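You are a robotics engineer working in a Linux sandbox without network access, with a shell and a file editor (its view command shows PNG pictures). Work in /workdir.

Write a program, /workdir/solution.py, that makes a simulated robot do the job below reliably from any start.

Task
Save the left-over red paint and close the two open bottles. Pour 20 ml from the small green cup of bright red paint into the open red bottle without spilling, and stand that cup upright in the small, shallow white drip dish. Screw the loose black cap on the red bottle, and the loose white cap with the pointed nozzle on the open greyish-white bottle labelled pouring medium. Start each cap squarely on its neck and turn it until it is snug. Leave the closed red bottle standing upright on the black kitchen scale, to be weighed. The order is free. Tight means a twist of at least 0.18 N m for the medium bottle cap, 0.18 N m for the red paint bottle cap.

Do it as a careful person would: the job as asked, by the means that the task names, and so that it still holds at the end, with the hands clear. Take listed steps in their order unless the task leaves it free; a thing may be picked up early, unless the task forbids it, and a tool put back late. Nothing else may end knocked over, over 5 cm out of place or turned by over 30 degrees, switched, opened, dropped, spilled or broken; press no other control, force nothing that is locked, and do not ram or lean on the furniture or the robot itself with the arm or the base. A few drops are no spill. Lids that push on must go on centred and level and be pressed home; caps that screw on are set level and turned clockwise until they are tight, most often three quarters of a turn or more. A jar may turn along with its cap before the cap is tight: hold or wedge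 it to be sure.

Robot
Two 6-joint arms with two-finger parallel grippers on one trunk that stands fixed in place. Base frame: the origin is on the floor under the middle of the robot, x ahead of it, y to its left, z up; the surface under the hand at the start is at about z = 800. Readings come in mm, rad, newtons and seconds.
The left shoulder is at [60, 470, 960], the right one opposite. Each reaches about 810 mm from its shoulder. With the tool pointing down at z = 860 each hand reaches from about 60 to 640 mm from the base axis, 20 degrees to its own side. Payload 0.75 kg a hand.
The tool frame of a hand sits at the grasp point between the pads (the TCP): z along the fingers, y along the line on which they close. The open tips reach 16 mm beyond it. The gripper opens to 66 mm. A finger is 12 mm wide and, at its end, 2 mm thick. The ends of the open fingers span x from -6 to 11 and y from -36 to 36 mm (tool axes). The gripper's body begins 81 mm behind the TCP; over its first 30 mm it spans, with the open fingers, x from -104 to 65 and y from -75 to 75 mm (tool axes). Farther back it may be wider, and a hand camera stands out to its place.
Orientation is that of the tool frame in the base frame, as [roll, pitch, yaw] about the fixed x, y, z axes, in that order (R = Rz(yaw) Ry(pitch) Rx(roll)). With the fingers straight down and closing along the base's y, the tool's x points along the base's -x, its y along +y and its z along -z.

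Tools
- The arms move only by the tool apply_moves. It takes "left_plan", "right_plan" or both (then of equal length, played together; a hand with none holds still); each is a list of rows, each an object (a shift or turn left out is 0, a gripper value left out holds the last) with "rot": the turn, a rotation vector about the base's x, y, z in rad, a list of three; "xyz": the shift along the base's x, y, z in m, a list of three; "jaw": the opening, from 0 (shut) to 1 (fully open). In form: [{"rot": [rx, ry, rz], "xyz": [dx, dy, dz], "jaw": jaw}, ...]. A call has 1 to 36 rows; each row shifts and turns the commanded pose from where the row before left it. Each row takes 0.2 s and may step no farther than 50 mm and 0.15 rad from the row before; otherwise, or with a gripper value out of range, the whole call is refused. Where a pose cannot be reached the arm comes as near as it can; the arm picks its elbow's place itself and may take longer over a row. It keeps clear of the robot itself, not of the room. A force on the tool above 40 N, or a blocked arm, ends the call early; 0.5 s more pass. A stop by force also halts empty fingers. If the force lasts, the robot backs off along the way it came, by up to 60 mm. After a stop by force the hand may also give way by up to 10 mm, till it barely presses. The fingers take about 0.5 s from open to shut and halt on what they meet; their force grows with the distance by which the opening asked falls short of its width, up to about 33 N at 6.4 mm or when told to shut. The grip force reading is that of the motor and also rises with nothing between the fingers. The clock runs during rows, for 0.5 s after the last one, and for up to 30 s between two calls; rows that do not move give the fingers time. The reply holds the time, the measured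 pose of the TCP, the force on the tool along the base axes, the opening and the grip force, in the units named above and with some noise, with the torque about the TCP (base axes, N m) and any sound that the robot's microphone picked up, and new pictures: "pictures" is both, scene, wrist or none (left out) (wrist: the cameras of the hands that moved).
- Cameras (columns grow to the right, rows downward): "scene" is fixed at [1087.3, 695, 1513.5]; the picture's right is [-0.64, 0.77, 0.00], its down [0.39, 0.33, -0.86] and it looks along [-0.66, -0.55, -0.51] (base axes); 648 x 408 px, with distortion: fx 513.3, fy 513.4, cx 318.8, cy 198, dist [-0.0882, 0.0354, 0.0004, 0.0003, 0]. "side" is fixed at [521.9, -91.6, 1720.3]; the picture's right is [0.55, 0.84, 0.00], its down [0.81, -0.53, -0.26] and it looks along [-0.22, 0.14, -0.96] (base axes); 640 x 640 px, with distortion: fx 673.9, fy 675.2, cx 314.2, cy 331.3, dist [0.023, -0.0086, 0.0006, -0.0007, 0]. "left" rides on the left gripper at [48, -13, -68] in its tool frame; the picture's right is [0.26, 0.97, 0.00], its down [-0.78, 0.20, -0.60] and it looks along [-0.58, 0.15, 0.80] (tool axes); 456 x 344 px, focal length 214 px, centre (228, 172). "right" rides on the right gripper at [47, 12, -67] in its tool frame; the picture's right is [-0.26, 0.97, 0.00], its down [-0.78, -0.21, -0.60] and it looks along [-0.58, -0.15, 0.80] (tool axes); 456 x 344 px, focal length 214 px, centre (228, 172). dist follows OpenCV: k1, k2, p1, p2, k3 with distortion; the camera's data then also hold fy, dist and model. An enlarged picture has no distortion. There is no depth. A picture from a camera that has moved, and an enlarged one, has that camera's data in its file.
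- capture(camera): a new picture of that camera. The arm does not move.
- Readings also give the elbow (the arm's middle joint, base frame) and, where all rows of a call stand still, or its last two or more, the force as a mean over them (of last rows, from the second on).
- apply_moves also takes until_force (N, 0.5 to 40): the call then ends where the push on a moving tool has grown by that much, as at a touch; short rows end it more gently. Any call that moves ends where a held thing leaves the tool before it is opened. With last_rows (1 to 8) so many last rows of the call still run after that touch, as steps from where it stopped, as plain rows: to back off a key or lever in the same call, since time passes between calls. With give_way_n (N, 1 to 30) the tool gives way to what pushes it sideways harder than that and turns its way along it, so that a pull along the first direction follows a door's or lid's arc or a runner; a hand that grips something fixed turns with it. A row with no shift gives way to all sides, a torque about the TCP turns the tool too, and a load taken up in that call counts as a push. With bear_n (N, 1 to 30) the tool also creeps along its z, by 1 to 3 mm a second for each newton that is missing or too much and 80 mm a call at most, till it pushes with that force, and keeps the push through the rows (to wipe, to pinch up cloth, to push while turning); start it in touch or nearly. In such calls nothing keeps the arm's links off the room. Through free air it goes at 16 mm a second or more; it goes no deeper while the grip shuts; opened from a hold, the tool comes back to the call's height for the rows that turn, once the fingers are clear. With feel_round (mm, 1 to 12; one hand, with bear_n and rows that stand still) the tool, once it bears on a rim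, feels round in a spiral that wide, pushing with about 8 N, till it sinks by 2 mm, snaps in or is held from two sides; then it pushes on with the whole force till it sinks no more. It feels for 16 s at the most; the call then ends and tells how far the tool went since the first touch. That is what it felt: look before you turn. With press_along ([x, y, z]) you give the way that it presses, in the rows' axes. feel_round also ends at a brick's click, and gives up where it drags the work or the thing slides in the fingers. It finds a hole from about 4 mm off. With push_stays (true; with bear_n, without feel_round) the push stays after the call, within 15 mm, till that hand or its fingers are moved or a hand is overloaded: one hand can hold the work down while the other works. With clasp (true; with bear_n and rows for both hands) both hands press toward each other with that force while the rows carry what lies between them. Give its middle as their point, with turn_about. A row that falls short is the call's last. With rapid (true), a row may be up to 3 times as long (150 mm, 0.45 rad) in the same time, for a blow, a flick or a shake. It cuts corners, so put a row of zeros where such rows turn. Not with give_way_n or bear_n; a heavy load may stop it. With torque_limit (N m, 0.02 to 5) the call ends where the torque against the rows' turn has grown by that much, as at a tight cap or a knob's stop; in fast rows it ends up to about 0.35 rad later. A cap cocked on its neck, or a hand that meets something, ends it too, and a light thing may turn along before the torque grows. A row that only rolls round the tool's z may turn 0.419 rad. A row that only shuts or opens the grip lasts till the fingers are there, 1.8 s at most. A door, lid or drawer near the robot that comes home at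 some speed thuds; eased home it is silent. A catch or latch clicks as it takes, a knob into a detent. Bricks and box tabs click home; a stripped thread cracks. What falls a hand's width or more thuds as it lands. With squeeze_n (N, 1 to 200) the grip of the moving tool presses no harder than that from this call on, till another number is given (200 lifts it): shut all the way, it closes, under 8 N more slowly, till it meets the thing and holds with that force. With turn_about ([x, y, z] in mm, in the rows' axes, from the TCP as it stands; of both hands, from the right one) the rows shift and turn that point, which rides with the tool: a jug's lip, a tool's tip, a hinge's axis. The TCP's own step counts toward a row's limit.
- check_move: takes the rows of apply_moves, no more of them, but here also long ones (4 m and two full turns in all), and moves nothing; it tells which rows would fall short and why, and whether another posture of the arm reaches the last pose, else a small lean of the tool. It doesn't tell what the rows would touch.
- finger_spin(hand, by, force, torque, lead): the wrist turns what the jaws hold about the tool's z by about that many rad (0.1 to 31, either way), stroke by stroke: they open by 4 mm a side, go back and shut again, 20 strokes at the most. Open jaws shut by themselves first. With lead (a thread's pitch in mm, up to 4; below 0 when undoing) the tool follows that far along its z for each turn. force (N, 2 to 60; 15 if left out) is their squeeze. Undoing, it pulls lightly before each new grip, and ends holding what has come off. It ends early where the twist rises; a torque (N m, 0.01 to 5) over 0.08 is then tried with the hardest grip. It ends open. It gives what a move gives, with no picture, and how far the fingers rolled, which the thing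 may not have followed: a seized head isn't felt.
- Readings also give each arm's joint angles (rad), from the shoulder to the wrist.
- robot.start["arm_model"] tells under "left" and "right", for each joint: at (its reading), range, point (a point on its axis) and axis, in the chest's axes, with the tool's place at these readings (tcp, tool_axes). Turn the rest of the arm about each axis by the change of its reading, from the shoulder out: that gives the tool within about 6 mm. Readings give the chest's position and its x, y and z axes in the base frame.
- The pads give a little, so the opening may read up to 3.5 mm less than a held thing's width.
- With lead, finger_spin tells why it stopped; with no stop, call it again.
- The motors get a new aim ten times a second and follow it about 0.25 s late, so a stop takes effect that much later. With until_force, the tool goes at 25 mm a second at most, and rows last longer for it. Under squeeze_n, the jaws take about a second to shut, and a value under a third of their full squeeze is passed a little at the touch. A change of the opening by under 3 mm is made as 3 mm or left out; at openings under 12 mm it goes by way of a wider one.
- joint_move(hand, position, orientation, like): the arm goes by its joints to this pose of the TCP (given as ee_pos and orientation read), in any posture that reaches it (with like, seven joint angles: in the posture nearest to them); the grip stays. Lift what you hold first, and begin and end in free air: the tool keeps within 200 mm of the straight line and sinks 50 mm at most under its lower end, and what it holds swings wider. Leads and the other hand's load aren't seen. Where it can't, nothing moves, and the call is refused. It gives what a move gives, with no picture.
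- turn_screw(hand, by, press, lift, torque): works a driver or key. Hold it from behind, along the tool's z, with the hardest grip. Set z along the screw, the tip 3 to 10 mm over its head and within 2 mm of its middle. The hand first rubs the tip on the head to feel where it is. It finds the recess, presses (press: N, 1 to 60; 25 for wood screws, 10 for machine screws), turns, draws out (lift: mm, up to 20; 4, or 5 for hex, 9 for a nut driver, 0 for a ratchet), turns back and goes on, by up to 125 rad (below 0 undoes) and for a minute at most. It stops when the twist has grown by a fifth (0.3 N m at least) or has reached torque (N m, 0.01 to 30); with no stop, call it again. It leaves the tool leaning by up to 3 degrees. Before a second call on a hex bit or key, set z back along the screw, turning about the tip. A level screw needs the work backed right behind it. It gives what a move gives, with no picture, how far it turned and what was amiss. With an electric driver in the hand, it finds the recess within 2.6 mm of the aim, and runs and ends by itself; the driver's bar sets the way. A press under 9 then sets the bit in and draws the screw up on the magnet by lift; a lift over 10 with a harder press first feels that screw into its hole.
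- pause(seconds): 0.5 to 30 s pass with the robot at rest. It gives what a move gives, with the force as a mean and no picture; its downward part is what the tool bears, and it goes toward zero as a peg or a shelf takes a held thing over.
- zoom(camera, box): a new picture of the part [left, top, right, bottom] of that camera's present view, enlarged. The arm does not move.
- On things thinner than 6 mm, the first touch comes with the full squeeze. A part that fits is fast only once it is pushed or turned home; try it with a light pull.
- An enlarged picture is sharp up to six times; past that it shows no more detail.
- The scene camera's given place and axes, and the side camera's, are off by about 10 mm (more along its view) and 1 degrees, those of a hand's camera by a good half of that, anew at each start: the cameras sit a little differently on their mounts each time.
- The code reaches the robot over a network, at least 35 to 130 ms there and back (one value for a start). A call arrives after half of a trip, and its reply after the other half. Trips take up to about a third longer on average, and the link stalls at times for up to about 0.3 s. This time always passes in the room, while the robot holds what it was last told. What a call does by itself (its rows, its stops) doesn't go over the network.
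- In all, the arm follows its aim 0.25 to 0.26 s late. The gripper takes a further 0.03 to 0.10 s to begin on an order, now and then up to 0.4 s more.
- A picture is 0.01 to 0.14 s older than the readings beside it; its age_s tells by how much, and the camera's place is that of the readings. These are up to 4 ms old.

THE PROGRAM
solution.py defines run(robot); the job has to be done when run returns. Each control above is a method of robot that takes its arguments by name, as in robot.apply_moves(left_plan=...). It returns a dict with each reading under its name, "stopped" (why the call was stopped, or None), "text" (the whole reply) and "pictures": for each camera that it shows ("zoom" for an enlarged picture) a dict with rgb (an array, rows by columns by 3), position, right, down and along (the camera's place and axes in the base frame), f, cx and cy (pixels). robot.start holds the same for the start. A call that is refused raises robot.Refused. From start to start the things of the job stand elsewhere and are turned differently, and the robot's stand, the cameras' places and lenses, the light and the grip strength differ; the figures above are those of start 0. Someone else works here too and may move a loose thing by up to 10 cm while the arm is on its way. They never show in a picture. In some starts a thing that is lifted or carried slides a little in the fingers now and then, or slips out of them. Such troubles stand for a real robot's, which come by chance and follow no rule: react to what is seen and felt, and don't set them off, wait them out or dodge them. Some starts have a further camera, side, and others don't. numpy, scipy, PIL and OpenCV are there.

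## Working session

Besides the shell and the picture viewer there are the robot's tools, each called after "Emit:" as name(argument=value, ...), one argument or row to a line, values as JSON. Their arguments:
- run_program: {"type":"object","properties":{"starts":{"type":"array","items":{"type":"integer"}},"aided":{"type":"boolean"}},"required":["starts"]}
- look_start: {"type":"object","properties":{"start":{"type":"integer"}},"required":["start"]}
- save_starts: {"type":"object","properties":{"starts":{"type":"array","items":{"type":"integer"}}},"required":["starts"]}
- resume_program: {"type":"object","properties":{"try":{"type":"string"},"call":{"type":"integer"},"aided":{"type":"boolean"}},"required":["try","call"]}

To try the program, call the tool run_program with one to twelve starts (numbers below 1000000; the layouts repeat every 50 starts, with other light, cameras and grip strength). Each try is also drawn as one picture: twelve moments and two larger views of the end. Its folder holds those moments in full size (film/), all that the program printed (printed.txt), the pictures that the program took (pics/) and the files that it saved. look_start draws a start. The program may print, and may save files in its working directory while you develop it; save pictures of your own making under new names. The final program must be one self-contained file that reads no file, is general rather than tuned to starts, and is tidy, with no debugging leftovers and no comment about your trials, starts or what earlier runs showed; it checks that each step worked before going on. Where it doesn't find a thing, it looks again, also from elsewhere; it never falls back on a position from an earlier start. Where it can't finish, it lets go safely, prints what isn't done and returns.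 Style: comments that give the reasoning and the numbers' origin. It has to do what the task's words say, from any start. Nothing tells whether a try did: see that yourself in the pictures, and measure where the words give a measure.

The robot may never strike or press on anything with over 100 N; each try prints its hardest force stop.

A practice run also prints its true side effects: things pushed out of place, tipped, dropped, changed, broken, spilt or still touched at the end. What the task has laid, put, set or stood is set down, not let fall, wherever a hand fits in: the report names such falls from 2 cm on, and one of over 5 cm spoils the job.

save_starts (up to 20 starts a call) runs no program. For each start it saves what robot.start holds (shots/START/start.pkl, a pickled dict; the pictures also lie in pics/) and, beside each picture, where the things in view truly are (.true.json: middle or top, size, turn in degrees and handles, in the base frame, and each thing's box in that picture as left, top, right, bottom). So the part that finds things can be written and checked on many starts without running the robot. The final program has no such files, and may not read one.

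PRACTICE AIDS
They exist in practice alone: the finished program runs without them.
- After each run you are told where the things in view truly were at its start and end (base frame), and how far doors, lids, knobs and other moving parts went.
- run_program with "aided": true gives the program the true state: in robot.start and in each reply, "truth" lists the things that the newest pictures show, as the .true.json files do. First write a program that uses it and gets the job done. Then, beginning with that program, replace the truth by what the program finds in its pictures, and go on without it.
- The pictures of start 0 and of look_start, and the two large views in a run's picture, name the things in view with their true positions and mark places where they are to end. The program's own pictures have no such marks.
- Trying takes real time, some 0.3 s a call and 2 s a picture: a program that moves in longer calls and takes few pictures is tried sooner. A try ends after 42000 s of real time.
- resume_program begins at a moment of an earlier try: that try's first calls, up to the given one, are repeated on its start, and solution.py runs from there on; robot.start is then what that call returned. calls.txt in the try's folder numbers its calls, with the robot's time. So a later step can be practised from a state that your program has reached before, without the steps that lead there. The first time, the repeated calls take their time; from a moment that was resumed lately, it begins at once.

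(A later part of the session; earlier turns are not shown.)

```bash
        for distance, z, swing, tilt in product((200, 260, 320, 380), (1050, 1120), (0, 0.35, -0.35), (0.3, 0.6, 0.9)):
            azimuth = bearing(middle - arm.kin.shoulder) + swing
            place = middle - heading(azimuth) * distance + UP * (z - middle[2])
            q = arm.kin.inverse(Pose(place, tool_axes(azimuth, tilt)), slack=15)
            if q is None or strain(q) > 1 or room.clearance(q, 66) < 50:
                continue
            lens.pose = arm.kin.forward(q) * arm.cal.seat()
            screens = postures[3:] + [Posture(arm.kin, q, 60)] + self.world.others(self.scale, self.cup)
            if lens.inside(lens.pixels(corners), 25).all() and not any(s.hides(corners, lens.pose.p).any() for s in screens):
                return q
        return None

    def side_hold(self, arm, bottle, pose):
        """A grip on the bottle's body from the side: nearly level, so that the other hand can turn
        above it, and so high that the camera clears the table."""
        return cheapest(Room(self.world, arm, [bottle]).grips(bottle, pose, [1.48], 76))

    def on_neck(self, arm, bottle, pose, cap):
        """The upright tool's pose with a cap on the mouth, the wrist wound back for a full stroke."""
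        place = pose.at(UP * bottle.shape.height) + UP * grip_pose(cap.grip, 0, 0).p[2]
        return Pose(place, tool_axes(bearing(place - arm.kin.shoulder), 0, -STROKE))

    def work_place(self, bottle, cap):
        """Where one hand can hold the bottle while the other turns the cap: (place, holder, turner)."""
        turner, holder = sorted(self.free_arms(), key=lambda arm: norm(cap.pose.p - arm.kin.shoulder))
        around, options = Room(self.world, turner, [bottle, cap]), []
        for place in [bottle.pose.p] * int(bottle.pose.p[2] < TABLE_Z + 5) + self.spots(bottle):
            pose = Pose(place, bottle.pose.R)
            top = self.on_neck(turner, bottle, pose, cap)
            path = turner.kin.trace([top.shifted(UP * (cap.shape.height + 5)), top.shifted(UP * -14)], slack=10)
            hold = path and self.side_hold(holder, bottle, pose)
            if not hold or min(around.clearance(path[1] + [0, 0, 0, 0, 0, -turner.kin.side * a], 50) for a in range(6)) < 20:
                continue
            taken = [pose.at(bottle.shape.skin), Posture(holder.kin, holder.kin.inverse(pose * hold.grip, hold.joints), 60).points()]
            fetch = cheapest(Room(self.world, turner, [bottle, cap], taken).grips(cap, cap.pose, [0]))
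            moved = norm(place - bottle.pose.p)
            options.append((hold.cost + (fetch.cost if fetch else 5) + moved / 300 + (moved > 0), place))
            if len(options) > 25:
                break
        for _, place in sorted(options, key=lambda option: option[0])[:6]:
            if norm(place - bottle.pose.p) == 0 or self.transfer(bottle, bottle.pose, place):
                return place, holder, turner
        if not options:
            raise Trouble(f"there is no room to work on the {bottle.name}")
        return cheapest(options)[1], holder, turner
E
cat > dev/src/80_job.py <<'E'


# ---------------------------------------------------------------- handling things

class Hands:
    """Takes, carries and sets down things, and checks each of these steps."""

    def __init__(self, robot):
        self.link = Link(robot)
        self.arms = {name: Arm(self.link, name) for name in ("left", "right")}
        self.eyes = Eyes(self.link, self.arms)
        self.world = World(self.eyes)
        self.planner = None

    def travel(self, arm, goal):
        for q in Room(self.world, arm).route(goal):
            arm.swing(q)

    def park(self, arm):
        """In front of its shoulder, above everything and out of the fixed cameras' way."""
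        goal = arm.kin.inverse(Pose(arm.kin.shoulder + [240, 0, 170], tool_axes(0)))
        if abs(goal - arm.joints).max() > 0.1:
            self.travel(arm, goal)

    def look_closer(self):
        """Pictures from the free hands, high over the table."""
        views = []
        for arm in self.arms.values():
            if not arm.load:
                for q in survey_joints(arm):
                    self.travel(arm, q)
                    views.append(self.eyes.look(arm))
                self.park(arm)
        return views

    def look_around(self):
        """The first time, this calibrates the cameras and the arms."""
        if self.planner:
            self.world.find_all([view for name in self.eyes.fixed for view in self.eyes.quarters(name)], self.look_closer)
        else:
            self.world.find_all(self.eyes.survey(self.park), self.look_closer)
            self.planner = Planner(self.world)

    def grasp(self, thing, plan, squeeze=None):
        """Closes a hand on a thing in the stance that plan(pose) chooses, and returns that arm. Where
        plan has none, the thing is first brought to a place where it has."""
        arm = None
        for _ in range(5):
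            stance = plan(thing.pose)
            if arm and (not stance or stance.arm is not arm):
                self.park(arm)
            if not stance:
                self.bring(thing, *self.planner.stopover(thing, plan), direct=True)
                continue
            arm = stance.arm
            arm.jaws(thing.opening)
            self.travel(arm, stance.joints)
            back = drawn_back(thing, stance.grip)
            arm.settle(thing.pose * back, within=3)
            if self.world.refresh(arm, thing):
                continue
            self.world.measure(thing, arm)
            # The fingertips are lined up just before they pass the thing, and again at the grip.
            arm.go(thing.pose * back.shifted(back.axis * 15), 50, within=1, height=2)
            arm.go(thing.pose * stance.grip, 50, within=0.8, height=1.2)
            arm.load = thing
            arm.jaws(0, squeeze or thing.squeeze)
            # The pads give up to 3.5 mm, and a paper cup some more.
            width = 2 * np.interp(stance.grip.at(PAD)[2], thing.shape.heights, thing.shape.radii.mean(1))
            if -8 < arm.gap - width < 4:
                return arm
            raise Trouble(f"the fingers closed to {arm.gap:.0f} mm on the {thing.name}, which is {width:.0f} mm wide")
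        raise Trouble(f"the {thing.name} can't be gripped")

    def take(self, thing, plan):
        arm = self.grasp(thing, plan)
        # Closing has drawn the thing, or the soft arm, to the middle between the fingers.
        thing.carrier, thing.held = arm, arm.pose.inverse() * thing.pose
        thing.held.p[1] -= thing.held.inverse().inverse().at(UP * thing.grip)[1]
        thing.width = arm.gap
        arm.go(arm.pose.shifted(UP * HOVER), 40, within=4)
        self.check_hold(arm)
        return arm

    def check_hold(self, arm):
        if arm.gap < arm.load.width - 6:
            raise Trouble(f"the {arm.load.name} has slipped out of the fingers")

    def carry(self, arm, goal):
        thing = arm.load
        grip = thing.held.inverse()
        way = Room(self.world, arm, [thing]).carry(thing, grip, arm.pose, goal * grip, arm.joints, arm.gap)
        if way is None:
            raise Trouble(f"there is no free way for the {thing.name}")
        for pose in way:
            arm.go(pose, 90, within=4)
        self.check_hold(arm)

    def stance_at(self, arm, place, yaws):
        thing = arm.load
        return Room(self.world, arm, [thing]).put(thing, thing.held.inverse(), arm.joints, place, yaws)

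    def put(self, arm, place, yaws=AROUND, support=None):
        """Stands the carried thing at a place, which is in the support's frame if there is one."""
        def target():
            return support.pose.at(place) if support else place
        thing = arm.load
        for _ in range(4):
            stance = self.stance_at(arm, target(), yaws)
            if not stance:
                raise Trouble(f"the {thing.name} can't be set down there as it is held")
            self.carry(arm, stance.pose.shifted(UP * HOVER))
            if not self.world.refresh(arm, support):
                break
        if support and support.round:
            self.world.measure(support, arm)
        self.world.measure_held(thing, arm)
        goal, grip = Pose(target(), stance.pose.R), thing.held.inverse()
        # Lined up once above the dish's rim and once inside it, the thing is set down with a light touch.
        for height in (16, 6):
            arm.go(goal.shifted(UP * height) * grip, 25, within=1, height=2.5, point=thing.held.p)
        for _ in range(3):
            arm.line(goal.shifted(-UP * 1.5) * grip, 15)
            if thing.pose.p[2] < goal.p[2] + 1:
                break
        self.check_hold(arm)
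        if thing.pose.p[2] > goal.p[2] + 6:
            arm.line(arm.pose.shifted(UP * HOVER), 30)
            raise Trouble(f"the {thing.name} came down on something")
        thing.rest = Pose(np.r_[thing.pose.p[:2], goal.p[2]], goal.R)
        self.release(arm)
        self.park(arm)

    def release(self, arm):
        """Opens the hand and draws it back."""
        thing = arm.load
        arm.jaws(thing.opening)
        arm.load = thing.carrier = None
        grip = thing.pose.inverse() * arm.pose
        back = thing.pose * drawn_back(thing, grip)
        if arm.straight(arm.pose, back, 60, arm.joints) is None:  # at the end of the reach: also inward
            back = back.shifted(-25 * heading(bearing(back.p - arm.kin.shoulder)))
        arm.line(back, 60)

    def bring(self, thing, place, yaws=AROUND, support=None, direct=False):
        """Moves a thing to a place and sees that it stands there."""
        def target():
            return support.pose.at(place) if support else place

        def plan(pose):
            stance = self.planner.transfer(thing, pose, target(), yaws)
            if direct and not stance:
                raise Trouble(f"no hand can move the {thing.name}")
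            return stance
        arm = thing.carrier
        if arm and not self.stance_at(arm, target(), yaws):
            self.set_aside(arm)
        self.put(thing.carrier or self.take(thing, plan), place, yaws, support)
        self.world.measure(thing)

    def set_aside(self, arm):
        for place in self.planner.spots(arm.load):
            if self.stance_at(arm, place, AROUND):
                return self.put(arm, place)
        raise Trouble(f"there is no room to set the {arm.load.name} down")

    def let_go(self):
        """Leaves both hands empty and parked, whatever they were doing; the higher hand goes first."""
        for arm in sorted(self.arms.values(), key=lambda arm: -arm.pose.p[2]):
            thing = arm.load
            if thing and thing.carrier:
                try:
                    self.check_hold(arm)
                    self.set_aside(arm)
                except Trouble:
                    self.lower(arm)
            if arm.load:
                self.release(arm)
            self.park(arm)

    def lower(self, arm):
        """The last resort for a thing that is still held: straight down, till it touches."""
        thing = arm.load
        rest = Pose(self.world.on_surface(thing.pose.p), rot_z(bearing(thing.pose.R[:, 0])))
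        if arm.gap > thing.width - 6:
            try:
                arm.line(rest * thing.held.inverse(), 25)
            except Trouble as trouble:
                print(f"While lowering the {thing.name}: {trouble}")
        thing.rest = rest


# ---------------------------------------------------------------- the job

ML = 20
DENSITY = 1.12  # g/ml: the scale's gain over the fall of the paint's level in the cup
# A reading of this much twist (N m) is well over the 0.18 asked, with the wrist's friction of up to 0.1 taken off.
TIGHT = 0.38
STROKE = 2.75  # the wrist rolls this far (rad) to either side of its middle
SUNK = 13.4  # how far (mm) a tight cap reaches down over its neck


class Job(Hands):
    def __init__(self, robot):
        super().__init__(robot)
        things = self.world.things
        self.scale, self.cup, self.dish = things["scale"], things["cup"], things["dish"]
        self.red, self.medium = things["red bottle"], things["medium bottle"]
        self.caps = {self.red: things["black cap"], self.medium: things["white cap"]}
        self.tare, self.home = None, None

    def steps(self):
        return [("find the things", self.look_around),
                ("pour 20 ml into the red bottle", self.pour),
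                ("stand the cup in the dish", self.cup_to_dish),
                ("close the red bottle", lambda: self.close(self.red)),
                ("stand the red bottle on the scale", self.red_to_scale),
                ("close the medium bottle", lambda: self.close(self.medium)),
                ("put the medium bottle back", self.medium_home),
                ("see that all is still in place", self.last_look)]

    def red_to_scale(self):
        if norm(self.red.pose.p - self.scale.pose.at(PAN)) > 30:
            self.bring(self.red, PAN, support=self.scale)

    def cup_to_dish(self):
        def inside():
            return not self.cup.carrier and norm((self.cup.pose.p - self.dish.pose.p)[:2]) < 6
        if not inside():
            self.bring(self.cup, UP * 1.5, support=self.dish)  # the dish's floor is that thick
        if not inside():
            raise Trouble("the cup stands beside the dish's middle")

    def medium_home(self):
        """It was only moved to be worked on, so it goes back where it stood, facing as it did."""
        if self.home and norm(self.medium.pose.p - self.home.p) > 20:
            places = [place for place in self.planner.spots(self.medium, self.home.p) if norm(place - self.home.p) < 35]
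            if places:
                self.bring(self.medium, places[0], bearing(self.home.R[:, 0]) + np.array([0, -0.12, 0.12]))

    def last_look(self):
        self.look_around()
        self.cup_to_dish()
        self.red_to_scale()

    # -------- pouring

    def weigh(self, cameras):
        """The scale's reading, from the first of the cameras that shows it; that one moves to the front."""
        for name in list(cameras) * 2:
            view = self.eyes.close_up(name, self.scale.pose.at(DISPLAY), 45)
            grams = view and read_display(view, self.scale.pose)
            if grams is not None:
                cameras.sort(key=lambda camera: camera != name)
                return grams
        raise Trouble("no camera can read the scale")

    def tip(self, arm, pouring, start, end, rate):
        """Tilts the cup from start to end (degrees) at a rate (degrees a second)."""
        tilts = start + (end - start) * arm.eased(abs(end - start) / (0.2 * rate))
        path = arm.kin.trace([pouring.cup(degrees) * self.cup.held.inverse() for degrees in tilts], arm.joints)
        if path is None:
            raise Trouble("the arm can't tilt the cup so far")
        arm.follow(path, rest=0)

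    def pour(self):
        """The bottle stands on the scale, so that the scale tells how much has gone in."""
        self.red_to_scale()
        arm = self.take(self.cup, self.planner.pour_grip)
        watcher = self.planner.free_arms()[0]
        for _ in range(4):
            best = self.planner.pourings(Room(self.world, arm, [self.cup]), self.cup.held.inverse(), arm.joints)
            if not best:
                raise Trouble("the cup can't be brought to the bottle as it is held")
            _, pouring, path = best
            self.carry(arm, pouring.ready())
            lookout = self.planner.lookout(watcher, arm, path)
            if lookout is not None:
                watcher.jaws(66)
                self.travel(watcher, lookout)
                self.eyes.look(watcher)
            if not self.world.refresh(arm, self.red):
                break
            self.park(watcher)
        if norm(self.red.pose.p - self.scale.pose.at(PAN)) > 50:
            raise Trouble("the red bottle no longer stands on the scale's pan")
        self.world.measure(self.red, arm, watcher)
        self.world.measure_held(self.cup, arm, watcher)
        cameras = [watcher.name, *self.eyes.fixed]
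        if self.tare is None:
            self.tare = np.median([self.weigh(cameras) for _ in range(3)])
        arm.go(pouring.cup(0) * self.cup.held.inverse(), 30, within=2)
        self.dose(arm, pouring, lambda: (self.weigh(cameras) - self.tare) / DENSITY)
        arm.line(pouring.ready() * self.cup.held.inverse(), 30)
        self.park(watcher)

    def dose(self, arm, pouring, poured):
        """Tilts in steps till paint runs; what has run out at that tilt then tells the tilt for the
        rest. The steps are wide because the thick paint stalls at the lip after small ones."""
        tilt, goal = 0, 24  # a cup filled to 10 mm below its rim only begins to run beyond this
        ml = first = poured()
        try:
            while ml < ML - 2:
                if tilt >= Pouring.TILT[-1]:
                    raise Trouble(f"the cup is empty after {ml:.0f} ml")
                start, tilt = tilt, goal
                self.tip(arm, pouring, start, tilt, 8)
                arm.settle(pouring.cup(tilt) * self.cup.held.inverse(), 2, self.cup.held.at(Pouring.LIP), tries=2)
                self.check_hold(arm)
                readings = [poured()]
                while readings[-1] < ML - 0.5 and (len(readings) < 3 or readings[-1] > readings[-3] + 0.5):
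                    self.link.call("pause", seconds=0.7)
                    readings.append(poured())
                ml = readings[-1]
                if ml > first + 40:
                    raise Trouble("the cup or the hand rests on the bottle")
                goal = min(tilt + 6 if ml < first + 1.5 else pouring.tilt_for(tilt, ML - ml), Pouring.TILT[-1])
        finally:
            # Tilted back a little, the cup stays over the mouth till the last drops have fallen.
            self.tip(arm, pouring, tilt, max(tilt - 15, 0), 20)
            self.link.call("pause", seconds=3)
            self.tip(arm, pouring, max(tilt - 15, 0), 0, 12)
        print(f"{poured():.1f} ml poured")

    # -------- closing

    def close(self, bottle):
        cap = self.caps[bottle]
        if bottle is self.medium:
            self.home = self.home or bottle.pose
        place, holder, turner = self.planner.work_place(bottle, cap)
        if norm(place - bottle.pose.p) > 0:
            self.bring(bottle, place)
        self.grasp(bottle, lambda pose: self.planner.side_hold(holder, bottle, pose), 28)
        self.take(cap, lambda pose: cheapest(Room(self.world, turner, [cap]).grips(cap, pose, [0])))
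        self.seat(bottle, cap, holder, turner)
        self.screw(bottle, cap, turner)
        self.release(turner)
        self.park(turner)
        self.release(holder)
        self.park(holder)
        del self.world.things[cap.name]
        bottle.shape = bottle.shape.topped(cap.shape, bottle.shape.height - SUNK)
        bottle.grip += 4 * (bottle is self.medium)  # now it is taken by its cap
        self.world.measure(bottle)

    def seat(self, bottle, cap, holder, turner):
        """Brings the cap down squarely over the neck."""
        top = self.planner.on_neck(turner, bottle, bottle.pose, cap)
        self.carry(turner, top.shifted(UP * 20) * cap.held)
        self.eyes.look(turner)
        self.world.measure_held(cap, turner)
        self.world.measure(bottle, turner)
        if cap.held.axis @ -UP < np.cos(0.08):
            raise Trouble(f"the {cap.name} sits askew in the fingers")
        mouth = bottle.pose.at(UP * bottle.shape.height)
        top = top.shifted(mouth - (top * cap.held).p)
        for height in (8, 3, -2):
            turner.go(top.shifted(UP * height), 15, within=0.6, height=2.5, point=cap.held.p)
        turner.line(top.shifted(UP * -7), 10)
        turner.line(top.shifted(UP * -10), 10)

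    def screw(self, bottle, cap, turner):
        def roll(angle, down=0.0):
            q = turner.joints
            q = turner.kin.inverse(turner.pose.shifted(-UP * down), q) if down else q
            turner.follow([q + [0, 0, 0, 0, 0, -turner.kin.side * angle]], rest=0)

        def twist():
            return turner.reading("wrist_torque") @ turner.pose.axis

        def left():
            return STROKE + turner.kin.side * turner.joints[5]
        mouth = bottle.pose.at(UP * bottle.shape.height)
        for stroke in range(4):
            turner.jaws(0)
            while left() > 0.1 and twist() < TIGHT:
                step = 0.25 if twist() < 0.15 else 0.07
                roll(step, 0.6 * step)
            sunk = mouth[2] - cap.pose.p[2]
            if twist() >= TIGHT:
                break
            tool = turner.pose
            cap.rest, cap.carrier = cap.pose, None
            turner.jaws(2 * cap.shape.radius + 14)
            roll(left() - 2 * STROKE)
            turner.settle(Pose(tool.p, tool.R @ rot_z(-2 * STROKE)), height=1.5)
            cap.carrier, cap.held = turner, turner.pose.inverse() * cap.rest
        else:
            raise Trouble(f"the {cap.name} turns and turns without getting tight")
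        cap.rest = cap.pose
        if sunk < SUNK - 4:
            raise Trouble(f"the {cap.name} is tight {SUNK - sunk:.0f} mm too high")


def run(robot):
    job = Job(robot)
    steps, failures = job.steps(), 0
    while steps and failures < 4:
        try:
            if failures:
                job.let_go()
                job.look_around()
            steps[0][1]()
            steps, failures = steps[1:], 0
        except (Trouble, robot.Refused) as trouble:
            print(f"Trying to {steps[0][0]}: {trouble}")
            failures += 1
    if steps:
        try:
            job.let_go()
        except (Trouble, robot.Refused) as trouble:
            print(f"Trying to let go: {trouble}")
        print("Not done: " + "; ".join(name for name, _ in steps))
E
python3 - <<'E'
p='/workdir/dev/src/40_link.py'; s=open(p).read()
s=s.replace('''            for (x, y, z), tilt, roll in SURVEY:
                place = np.array([x, y * arm.kin.side, z])
                axes = tool_axes(bearing(place - arm.kin.shoulder), tilt, roll * arm.kin.side)
                arm.swing(arm.kin.inverse(Pose(place, axes)))
''','''            for q in survey_joints(arm):
                arm.swing(q)
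''')
i=s.index('# Survey poses of')
s=s[:i].rstrip()+'\n\n\n'
s=s.replace('''class Link:''','''def survey_joints(arm):
    """Postures high above everything, looking at the table from different sides so that each joint's
    offset shows. They are given for the left hand (place, tilt, roll) and mirrored for the right."""
    for (x, y, z), tilt, roll in [((330, 250, 1070), -0.35, 0.0), ((360, 90, 1070), 0.0, 1.3),
                                  ((540, 130, 1080), 0.6, -2.5), ((400, 30, 1100), 0.9, -2.7)]:
        place = np.array([x, y * arm.kin.side, z])
        yield arm.kin.inverse(Pose(place, tool_axes(bearing(place - arm.kin.shoulder), tilt, roll * arm.kin.side)))


class Link:''')
open(p,'w').write(s)
p='/workdir/dev/src/70_plan.py'; s=open(p).read()
s=s.replace('''    def spots(self, thing):
        """Free places on the table; the nearest and roomiest first."""
        places = np.array([(x, y, TABLE_Z) for x, y in product(*self.strip)])
''','''    def spots(self, thing, near=None):
        """Free places on the table, in the strip or near a given one; the nearest and roomiest first."""
        grid = self.strip if near is None else np.add.outer(near[:2], [0, -20, 20])
        places = np.array([(x, y, TABLE_Z) for x, y in product(*grid)])
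''').replace("norm(places - thing.pose.p) - 3 * np.minimum(room, 60)","norm(places - (thing.pose.p if near is None else near)) - np.minimum(room, 60) / (1 / 3 if near is None else 2)")
open(p,'w').write(s)
p='/workdir/dev/src/80_job.py'; s=open(p).read()
s=s.replace("[place for place in self.planner.spots(self.medium, self.home.p) if norm(place - self.home.p) < 35]","self.planner.spots(self.medium, self.home.p)")
s=s.replace("thing.held.inverse().inverse().at(","thing.held.at(")
open(p,'w').write(s)
E
dev/build.sh
```

```text
(no output)
```

```bash
cd /workdir; ls; ls dev dev/src; wc -l dev/src/*; cat dev/build.sh; cat dev/src/00_head.py dev/src/10_geom.py dev/src/20_table.py
```

```text
__pycache__
dev
pics
runs
shots
solution.py
start0
dev:
an1.py
an2.py
base0.py
build.sh
dbg.py
digits.txt
disp.pkl
e1.py
e2.py
e3.py
e4.py
e5.py
e6.py
e7.py
e8.py
e9.py
fing.py
layouts.py
lib.py
loc0.py
loc1.py
m1.png
m2.png
mont.py
off.py
pourshow.py
show.py
src
survey.py
t.py
t2.py
tfind.py
x0.py

dev/src:
00_head.py
10_geom.py
20_table.py
30_arm.py
40_link.py
50_shape.py
55_things.py
60_find.py
65_scale.py
70_plan.py
80_job.py
   17 dev/src/00_head.py
  123 dev/src/10_geom.py
  131 dev/src/20_table.py
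  322 dev/src/30_arm.py
  136 dev/src/40_link.py
  123 dev/src/50_shape.py
   76 dev/src/55_things.py
  185 dev/src/60_find.py
   53 dev/src/65_scale.py
  305 dev/src/70_plan.py
  414 dev/src/80_job.py
 1885 total
#!/bin/bash
# build.sh [extra files]: library (+ extras) -> solution.py
cd /workdir; cat dev/src/*.py > dev/lib.py; cat dev/lib.py "$@" > solution.py; python3 -m py_compile solution.py
from collections import namedtuple
from itertools import product

import cv2
import numpy as np
from scipy.ndimage import maximum_filter, maximum_filter1d
from scipy.optimize import least_squares
from scipy.spatial.transform import Rotation

TABLE_Z = 800.0
UP = np.array([0.0, 0.0, 1.0])


class Trouble(Exception):
    """A step did not work; the text says how that showed."""


# ---------------------------------------------------------------- geometry

def turn(rotvec):
    return cv2.Rodrigues(np.asarray(rotvec, float))[0]


def rotvec(matrix):
    return Rotation.from_matrix(matrix).as_rotvec()


def rot_y(a):
    c, s = np.cos(a), np.sin(a)
    return np.array([[c, 0, s], [0, 1, 0], [-s, 0, c]])


def rot_z(a):
    c, s = np.cos(a), np.sin(a)
    return np.array([[c, -s, 0], [s, c, 0], [0, 0, 1]])


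def norm(v):
    return np.linalg.norm(v, axis=-1)


def unit(v):
    return v / norm(v)[..., None]


def wrap(a):
    return (a + np.pi) % (2 * np.pi) - np.pi


def bearing(v):
    return np.arctan2(v[1], v[0])


def heading(a):
    return np.array([np.cos(a), np.sin(a), 0.0])


def jacobian(f, x, step=1e-5):
    """f(x) and its derivatives, which lie along the last axis."""
    y = f(x)
    return y, np.stack([(f(x + d) - y) / step for d in np.eye(len(x)) * step], -1)


class Pose:
    """A place p (mm) and axes R (as columns)."""

    def __init__(self, p, R=np.eye(3)):
        self.p, self.R = np.array(p, float), np.array(R, float)

    def __mul__(self, other):
        return Pose(self.at(other.p), self.R @ other.R)

    def at(self, local):
        return np.asarray(local, float) @ self.R.T + self.p

    def inverse(self):
        return Pose(-self.R.T @ self.p, self.R.T)

    def shifted(self, d):
        return Pose(self.p + d, self.R)

    def plus(self, x):
        """Shifted by x[:3] and turned about its own place by x[3:]."""
        return Pose(self.p + x[:3], turn(x[3:]) @ self.R)

    def minus(self, other):
        return np.r_[self.p - other.p, rotvec(self.R @ other.R.T)]

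    def turned_about(self, point, rotation):
        return Pose(point + rotation @ (self.p - point), rotation @ self.R)

    @property
    def axis(self):
        return self.R[:, 2]


class View:
    """A picture, freed of distortion, and the pose of its camera."""

    def __init__(self, picture):
        u, _, vt = np.linalg.svd(np.transpose([picture[k] for k in ("right", "down", "along")]))
        self.pose = Pose(picture["position"], u @ vt)
        # The given centre counts from the picture's corner, arrays from the first pixel's middle.
        self.f, self.centre = picture["f"], np.array([picture["cx"], picture["cy"]]) - 0.5
        self.K = np.array([[self.f, 0, self.centre[0]], [0, self.f, self.centre[1]], [0, 0, 1]])
        self.rgb = np.ascontiguousarray(picture["rgb"])
        if picture.get("dist") is not None:
            lens = self.K.copy()
            lens[1, 1] = picture.get("fy", self.f)
            self.rgb = cv2.undistort(self.rgb, lens, np.array(picture["dist"], float), None, self.K)
        self.size = np.array(self.rgb.shape[1::-1])

    def pixels(self, points):
        d = (np.asarray(points, float) - self.pose.p) @ self.pose.R
        return d[..., :2] / np.maximum(d[..., 2:], 1e-3) * self.f + self.centre

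    def rays(self, pixels):
        flat = (np.asarray(pixels, float) - self.centre) / self.f
        return np.concatenate([flat, np.ones_like(flat[..., :1])], -1) @ self.pose.R.T

    def on_level(self, pixels, z):
        rays = self.rays(pixels)
        return self.pose.p + rays * (z - self.pose.p[2]) / rays[..., 2:]

    def inside(self, pixels, margin=2):
        return ((pixels >= margin) & (pixels <= self.size - 1 - margin)).all(-1)

    def level_to_pixels(self, corner, step):
        """Homography from a level grid (columns along y, rows along x) to the picture."""
        return self.K @ self.pose.R.T @ np.transpose([[0, step, 0], [step, 0, 0], corner - self.pose.p])


def sample(image, pixels):
    """Bilinear values of an image at an array of pixels of any shape."""
    flat = pixels.reshape(-1, 2).astype(np.float32)
    rows = np.resize(flat, (len(flat) // 1024 + 1, 1024, 2))
    values = cv2.remap(image, rows, None, cv2.INTER_LINEAR, borderMode=cv2.BORDER_REPLICATE)
    return values.reshape((-1,) + image.shape[2:])[:len(flat)].reshape(pixels.shape[:-1] + image.shape[2:])


# ---------------------------------------------------------------- the table top as a map

class TableMap:
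    """The paint marks on the table, seen from above. Any picture that shows some of them can be
    matched to it, which gives that camera's true pose to about half a millimetre."""

    CORNER = np.array([150.0, -620.0, TABLE_Z])  # the map covers all that the hands can reach
    SIZE = np.array([720, 1240])

    def __init__(self, views):
        self.source = views[0].pose
        self.layers = {step: (np.zeros((*self.SIZE // step, 3), np.float32),
                              np.zeros(self.SIZE // step, np.float32)) for step in (1, 2)}
        for view in views:
            self.add(view)

    def add(self, view):
        """Fills what the map still lacks from a picture whose pose is right."""
        for step, (marks, known) in self.layers.items():
            new, valid = self.flatten(view, step)
            gap = valid > known
            marks[gap], known[gap] = new[gap], 1

    def flatten(self, view, step):
        """The picture laid on the table, as local contrast in brightness and two hues; logarithms
        make that the same for any exposure, colour cast and soft shadow."""
        rgb = view.rgb.astype(np.float32)
        grey = rgb.mean(2)
        rays = view.rays(np.stack(np.meshgrid(*map(np.arange, view.size)), -1))
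        steep = -rays[..., 2] / norm(rays)
        grain = (view.pose.p[2] - TABLE_Z) / view.f / np.maximum(steep, 0.01) ** 2  # mm a pixel
        # The table is pale: dark or strongly coloured pixels are the robot and the things on it.
        good = (grey > 0.45 * np.percentile(grey, 85)) & (rgb.min(2) > 0.5 * rgb.max(2))
        good = cv2.erode((good & (steep > 0.35) & (grain < 5)).astype(np.uint8), np.ones((5, 5)), borderValue=0)
        warp = view.level_to_pixels(self.CORNER, step)
        size, flags = tuple(self.SIZE[::-1] // step), cv2.INTER_LINEAR | cv2.WARP_INVERSE_MAP
        valid = cv2.warpPerspective(good * 255, warp, size, flags=flags) > 250
        valid &= np.add.outer(warp[2, 1] * np.arange(size[1]), warp[2, 0] * np.arange(size[0])) + warp[2, 2] > 0
        marks = np.zeros((*valid.shape, 3), np.float32)
        if valid.any():
            rgb = cv2.GaussianBlur(rgb, None, max(0.3, 0.5 * step / np.median(grain[good > 0])))
            x, y, w, h = cv2.boundingRect(valid.astype(np.uint8))
            part = np.s_[y:y + h, x:x + w]
            log = np.log(cv2.warpPerspective(rgb, warp, size, flags=flags)[part] + 8)
            ok = valid[part].astype(np.float32)
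            tones = np.stack([0.7 * log.mean(2), log[..., 0] - log[..., 1], log[..., 2] - log[..., 1]], -1)

            def blurred(mm):
                weight = np.maximum(cv2.GaussianBlur(ok, None, mm / step), 1e-3)
                return cv2.GaussianBlur(tones * ok[..., None], None, mm / step) / weight[..., None]

            # The marks are 2 to 10 mm wide and differ by some 3 % from what lies around them.
            marks[part] = np.tanh((blurred(1 + step / 2) - blurred(4 + 2 * step)) / 0.03) * ok[..., None]
        return marks, valid.astype(np.float32)

    def match(self, view, step, half, reach):
        """Patches of the picture, where they lie in the map, and how sharply each is fixed."""
        marks, valid = self.flatten(view, step)
        chart, known = self.layers[step]
        h, r = half // step, reach // step
        usable = (cv2.blur(valid, (2 * h + 1,) * 2) > 0.6) & (cv2.blur(known, (2 * h + 1,) * 2) > 0.3)
        seen, found, sharpness = [], [], []
        for i, j in np.argwhere(usable[h + r:-h - r:h, h + r:-h - r:h]) * h + h + r:
            score = cv2.matchTemplate(chart[i - h - r:i + h + r + 1, j - h - r:j + h + r + 1],
                                      marks[i - h:i + h + 1, j - h:j + h + 1], cv2.TM_CCORR_NORMED)
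            a, b = np.unravel_index(score.argmax(), score.shape)
            if score[a, b] < 0.3 or min(a, b) == 0 or max(a, b) == 2 * r:
                continue
            w = score[a - 1:a + 2, b - 1:b + 2].astype(float)
            mixed = (w[0, 2] + w[2, 0] - w[0, 0] - w[2, 2]) / 4
            curve = np.array([[2 * w[1, 1] - w[0, 1] - w[2, 1], mixed], [mixed, 2 * w[1, 1] - w[1, 0] - w[1, 2]]])
            values, vectors = np.linalg.eigh(curve)
            if values[0] <= 0:
                continue
            fraction = np.linalg.solve(curve, np.array([w[2, 1] - w[0, 1], w[1, 2] - w[1, 0]]) / 2)
            seen.append(self.CORNER + step * np.array([i, j, 0]))
            found.append(seen[-1] + step * np.r_[np.clip(fraction, -1, 1) + [a - r, b - r], 0])
            # A patch on a straight line is fixed across the line only; the peak's shape tells.
            sharpness.append((vectors * np.sqrt(60 * values / (1.02 - w[1, 1]))).T / step)
        return np.array(seen), np.array(found), np.array(sharpness)

    @staticmethod
    def slide(pose, points):
        """How points of the table move there, as a function of a change of their camera's pose."""
        rays = (points - pose.p) @ pose.R

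        def moved(x):
            camera = pose.plus(x)
            turned = rays @ camera.R.T
            return (camera.p + turned * (TABLE_Z - camera.p[2]) / turned[:, 2:] - points)[:, :2]
        return jacobian(moved, np.zeros(6))[1]

    def locate(self, view, doubt):
        """Corrects view.pose, which may be off by about doubt (mm, rad). Returns the normal matrix
        of the fit and how it depends on the pose of the map's own camera, or None."""
        guess, prior = view.pose, np.diag(1 / np.repeat(doubt, 3))
        stages = [(2, 24, 56), (2, 24, 14)] if doubt[0] > 4 else [(2, 24, 10)]
        for step, half, reach in stages + [(1, 18, 4)]:
            seen, found, sharpness = self.match(view, step, half, reach)
            if len(seen) < 15:
                view.pose = guess
                return None
            J, miss, off = self.slide(view.pose, seen), (found - seen)[:, :2], view.pose.minus(guess)
            x = self.consensus(J, miss, prior, off) if step == 2 else np.zeros(6)
            for _ in range(10):
                left = miss - J @ x
                if step == 1:
                    left = np.einsum("nij,nj->ni", sharpness, left)
                weight = sharpness / (1 + (norm(left) / 2) ** 2)[:, None, None]
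                A = (weight @ J).reshape(-1, 6)
                b = np.einsum("nij,nj->ni", weight, miss).ravel()
                x = np.linalg.solve(A.T @ A + prior ** 2, A.T @ b - prior ** 2 @ off)
            view.pose = view.pose.plus(x)
        view.support = (norm(left) < 2).sum()
        if view.support < max(25, 0.3 * len(seen)):
            view.pose = guess
            return None
        return A.T @ A, A.T @ (weight @ self.slide(self.source, found)).reshape(-1, 6)

    @staticmethod
    def consensus(J, miss, prior, off):
        """The change of pose that most matches agree on, tried from triples of them."""
        def solved(k):
            A = J[k].reshape(-1, 6)
            return np.linalg.solve(A.T @ A + prior ** 2, A.T @ miss[k].ravel() - prior ** 2 @ off)

        def votes(x):
            return np.exp(-norm(miss - J @ x) ** 2 / 18).sum() - 0.2 * norm(prior @ (off + x)) ** 2
        return max(map(solved, np.random.default_rng(0).integers(len(J), size=(300, 3))), key=votes)
```

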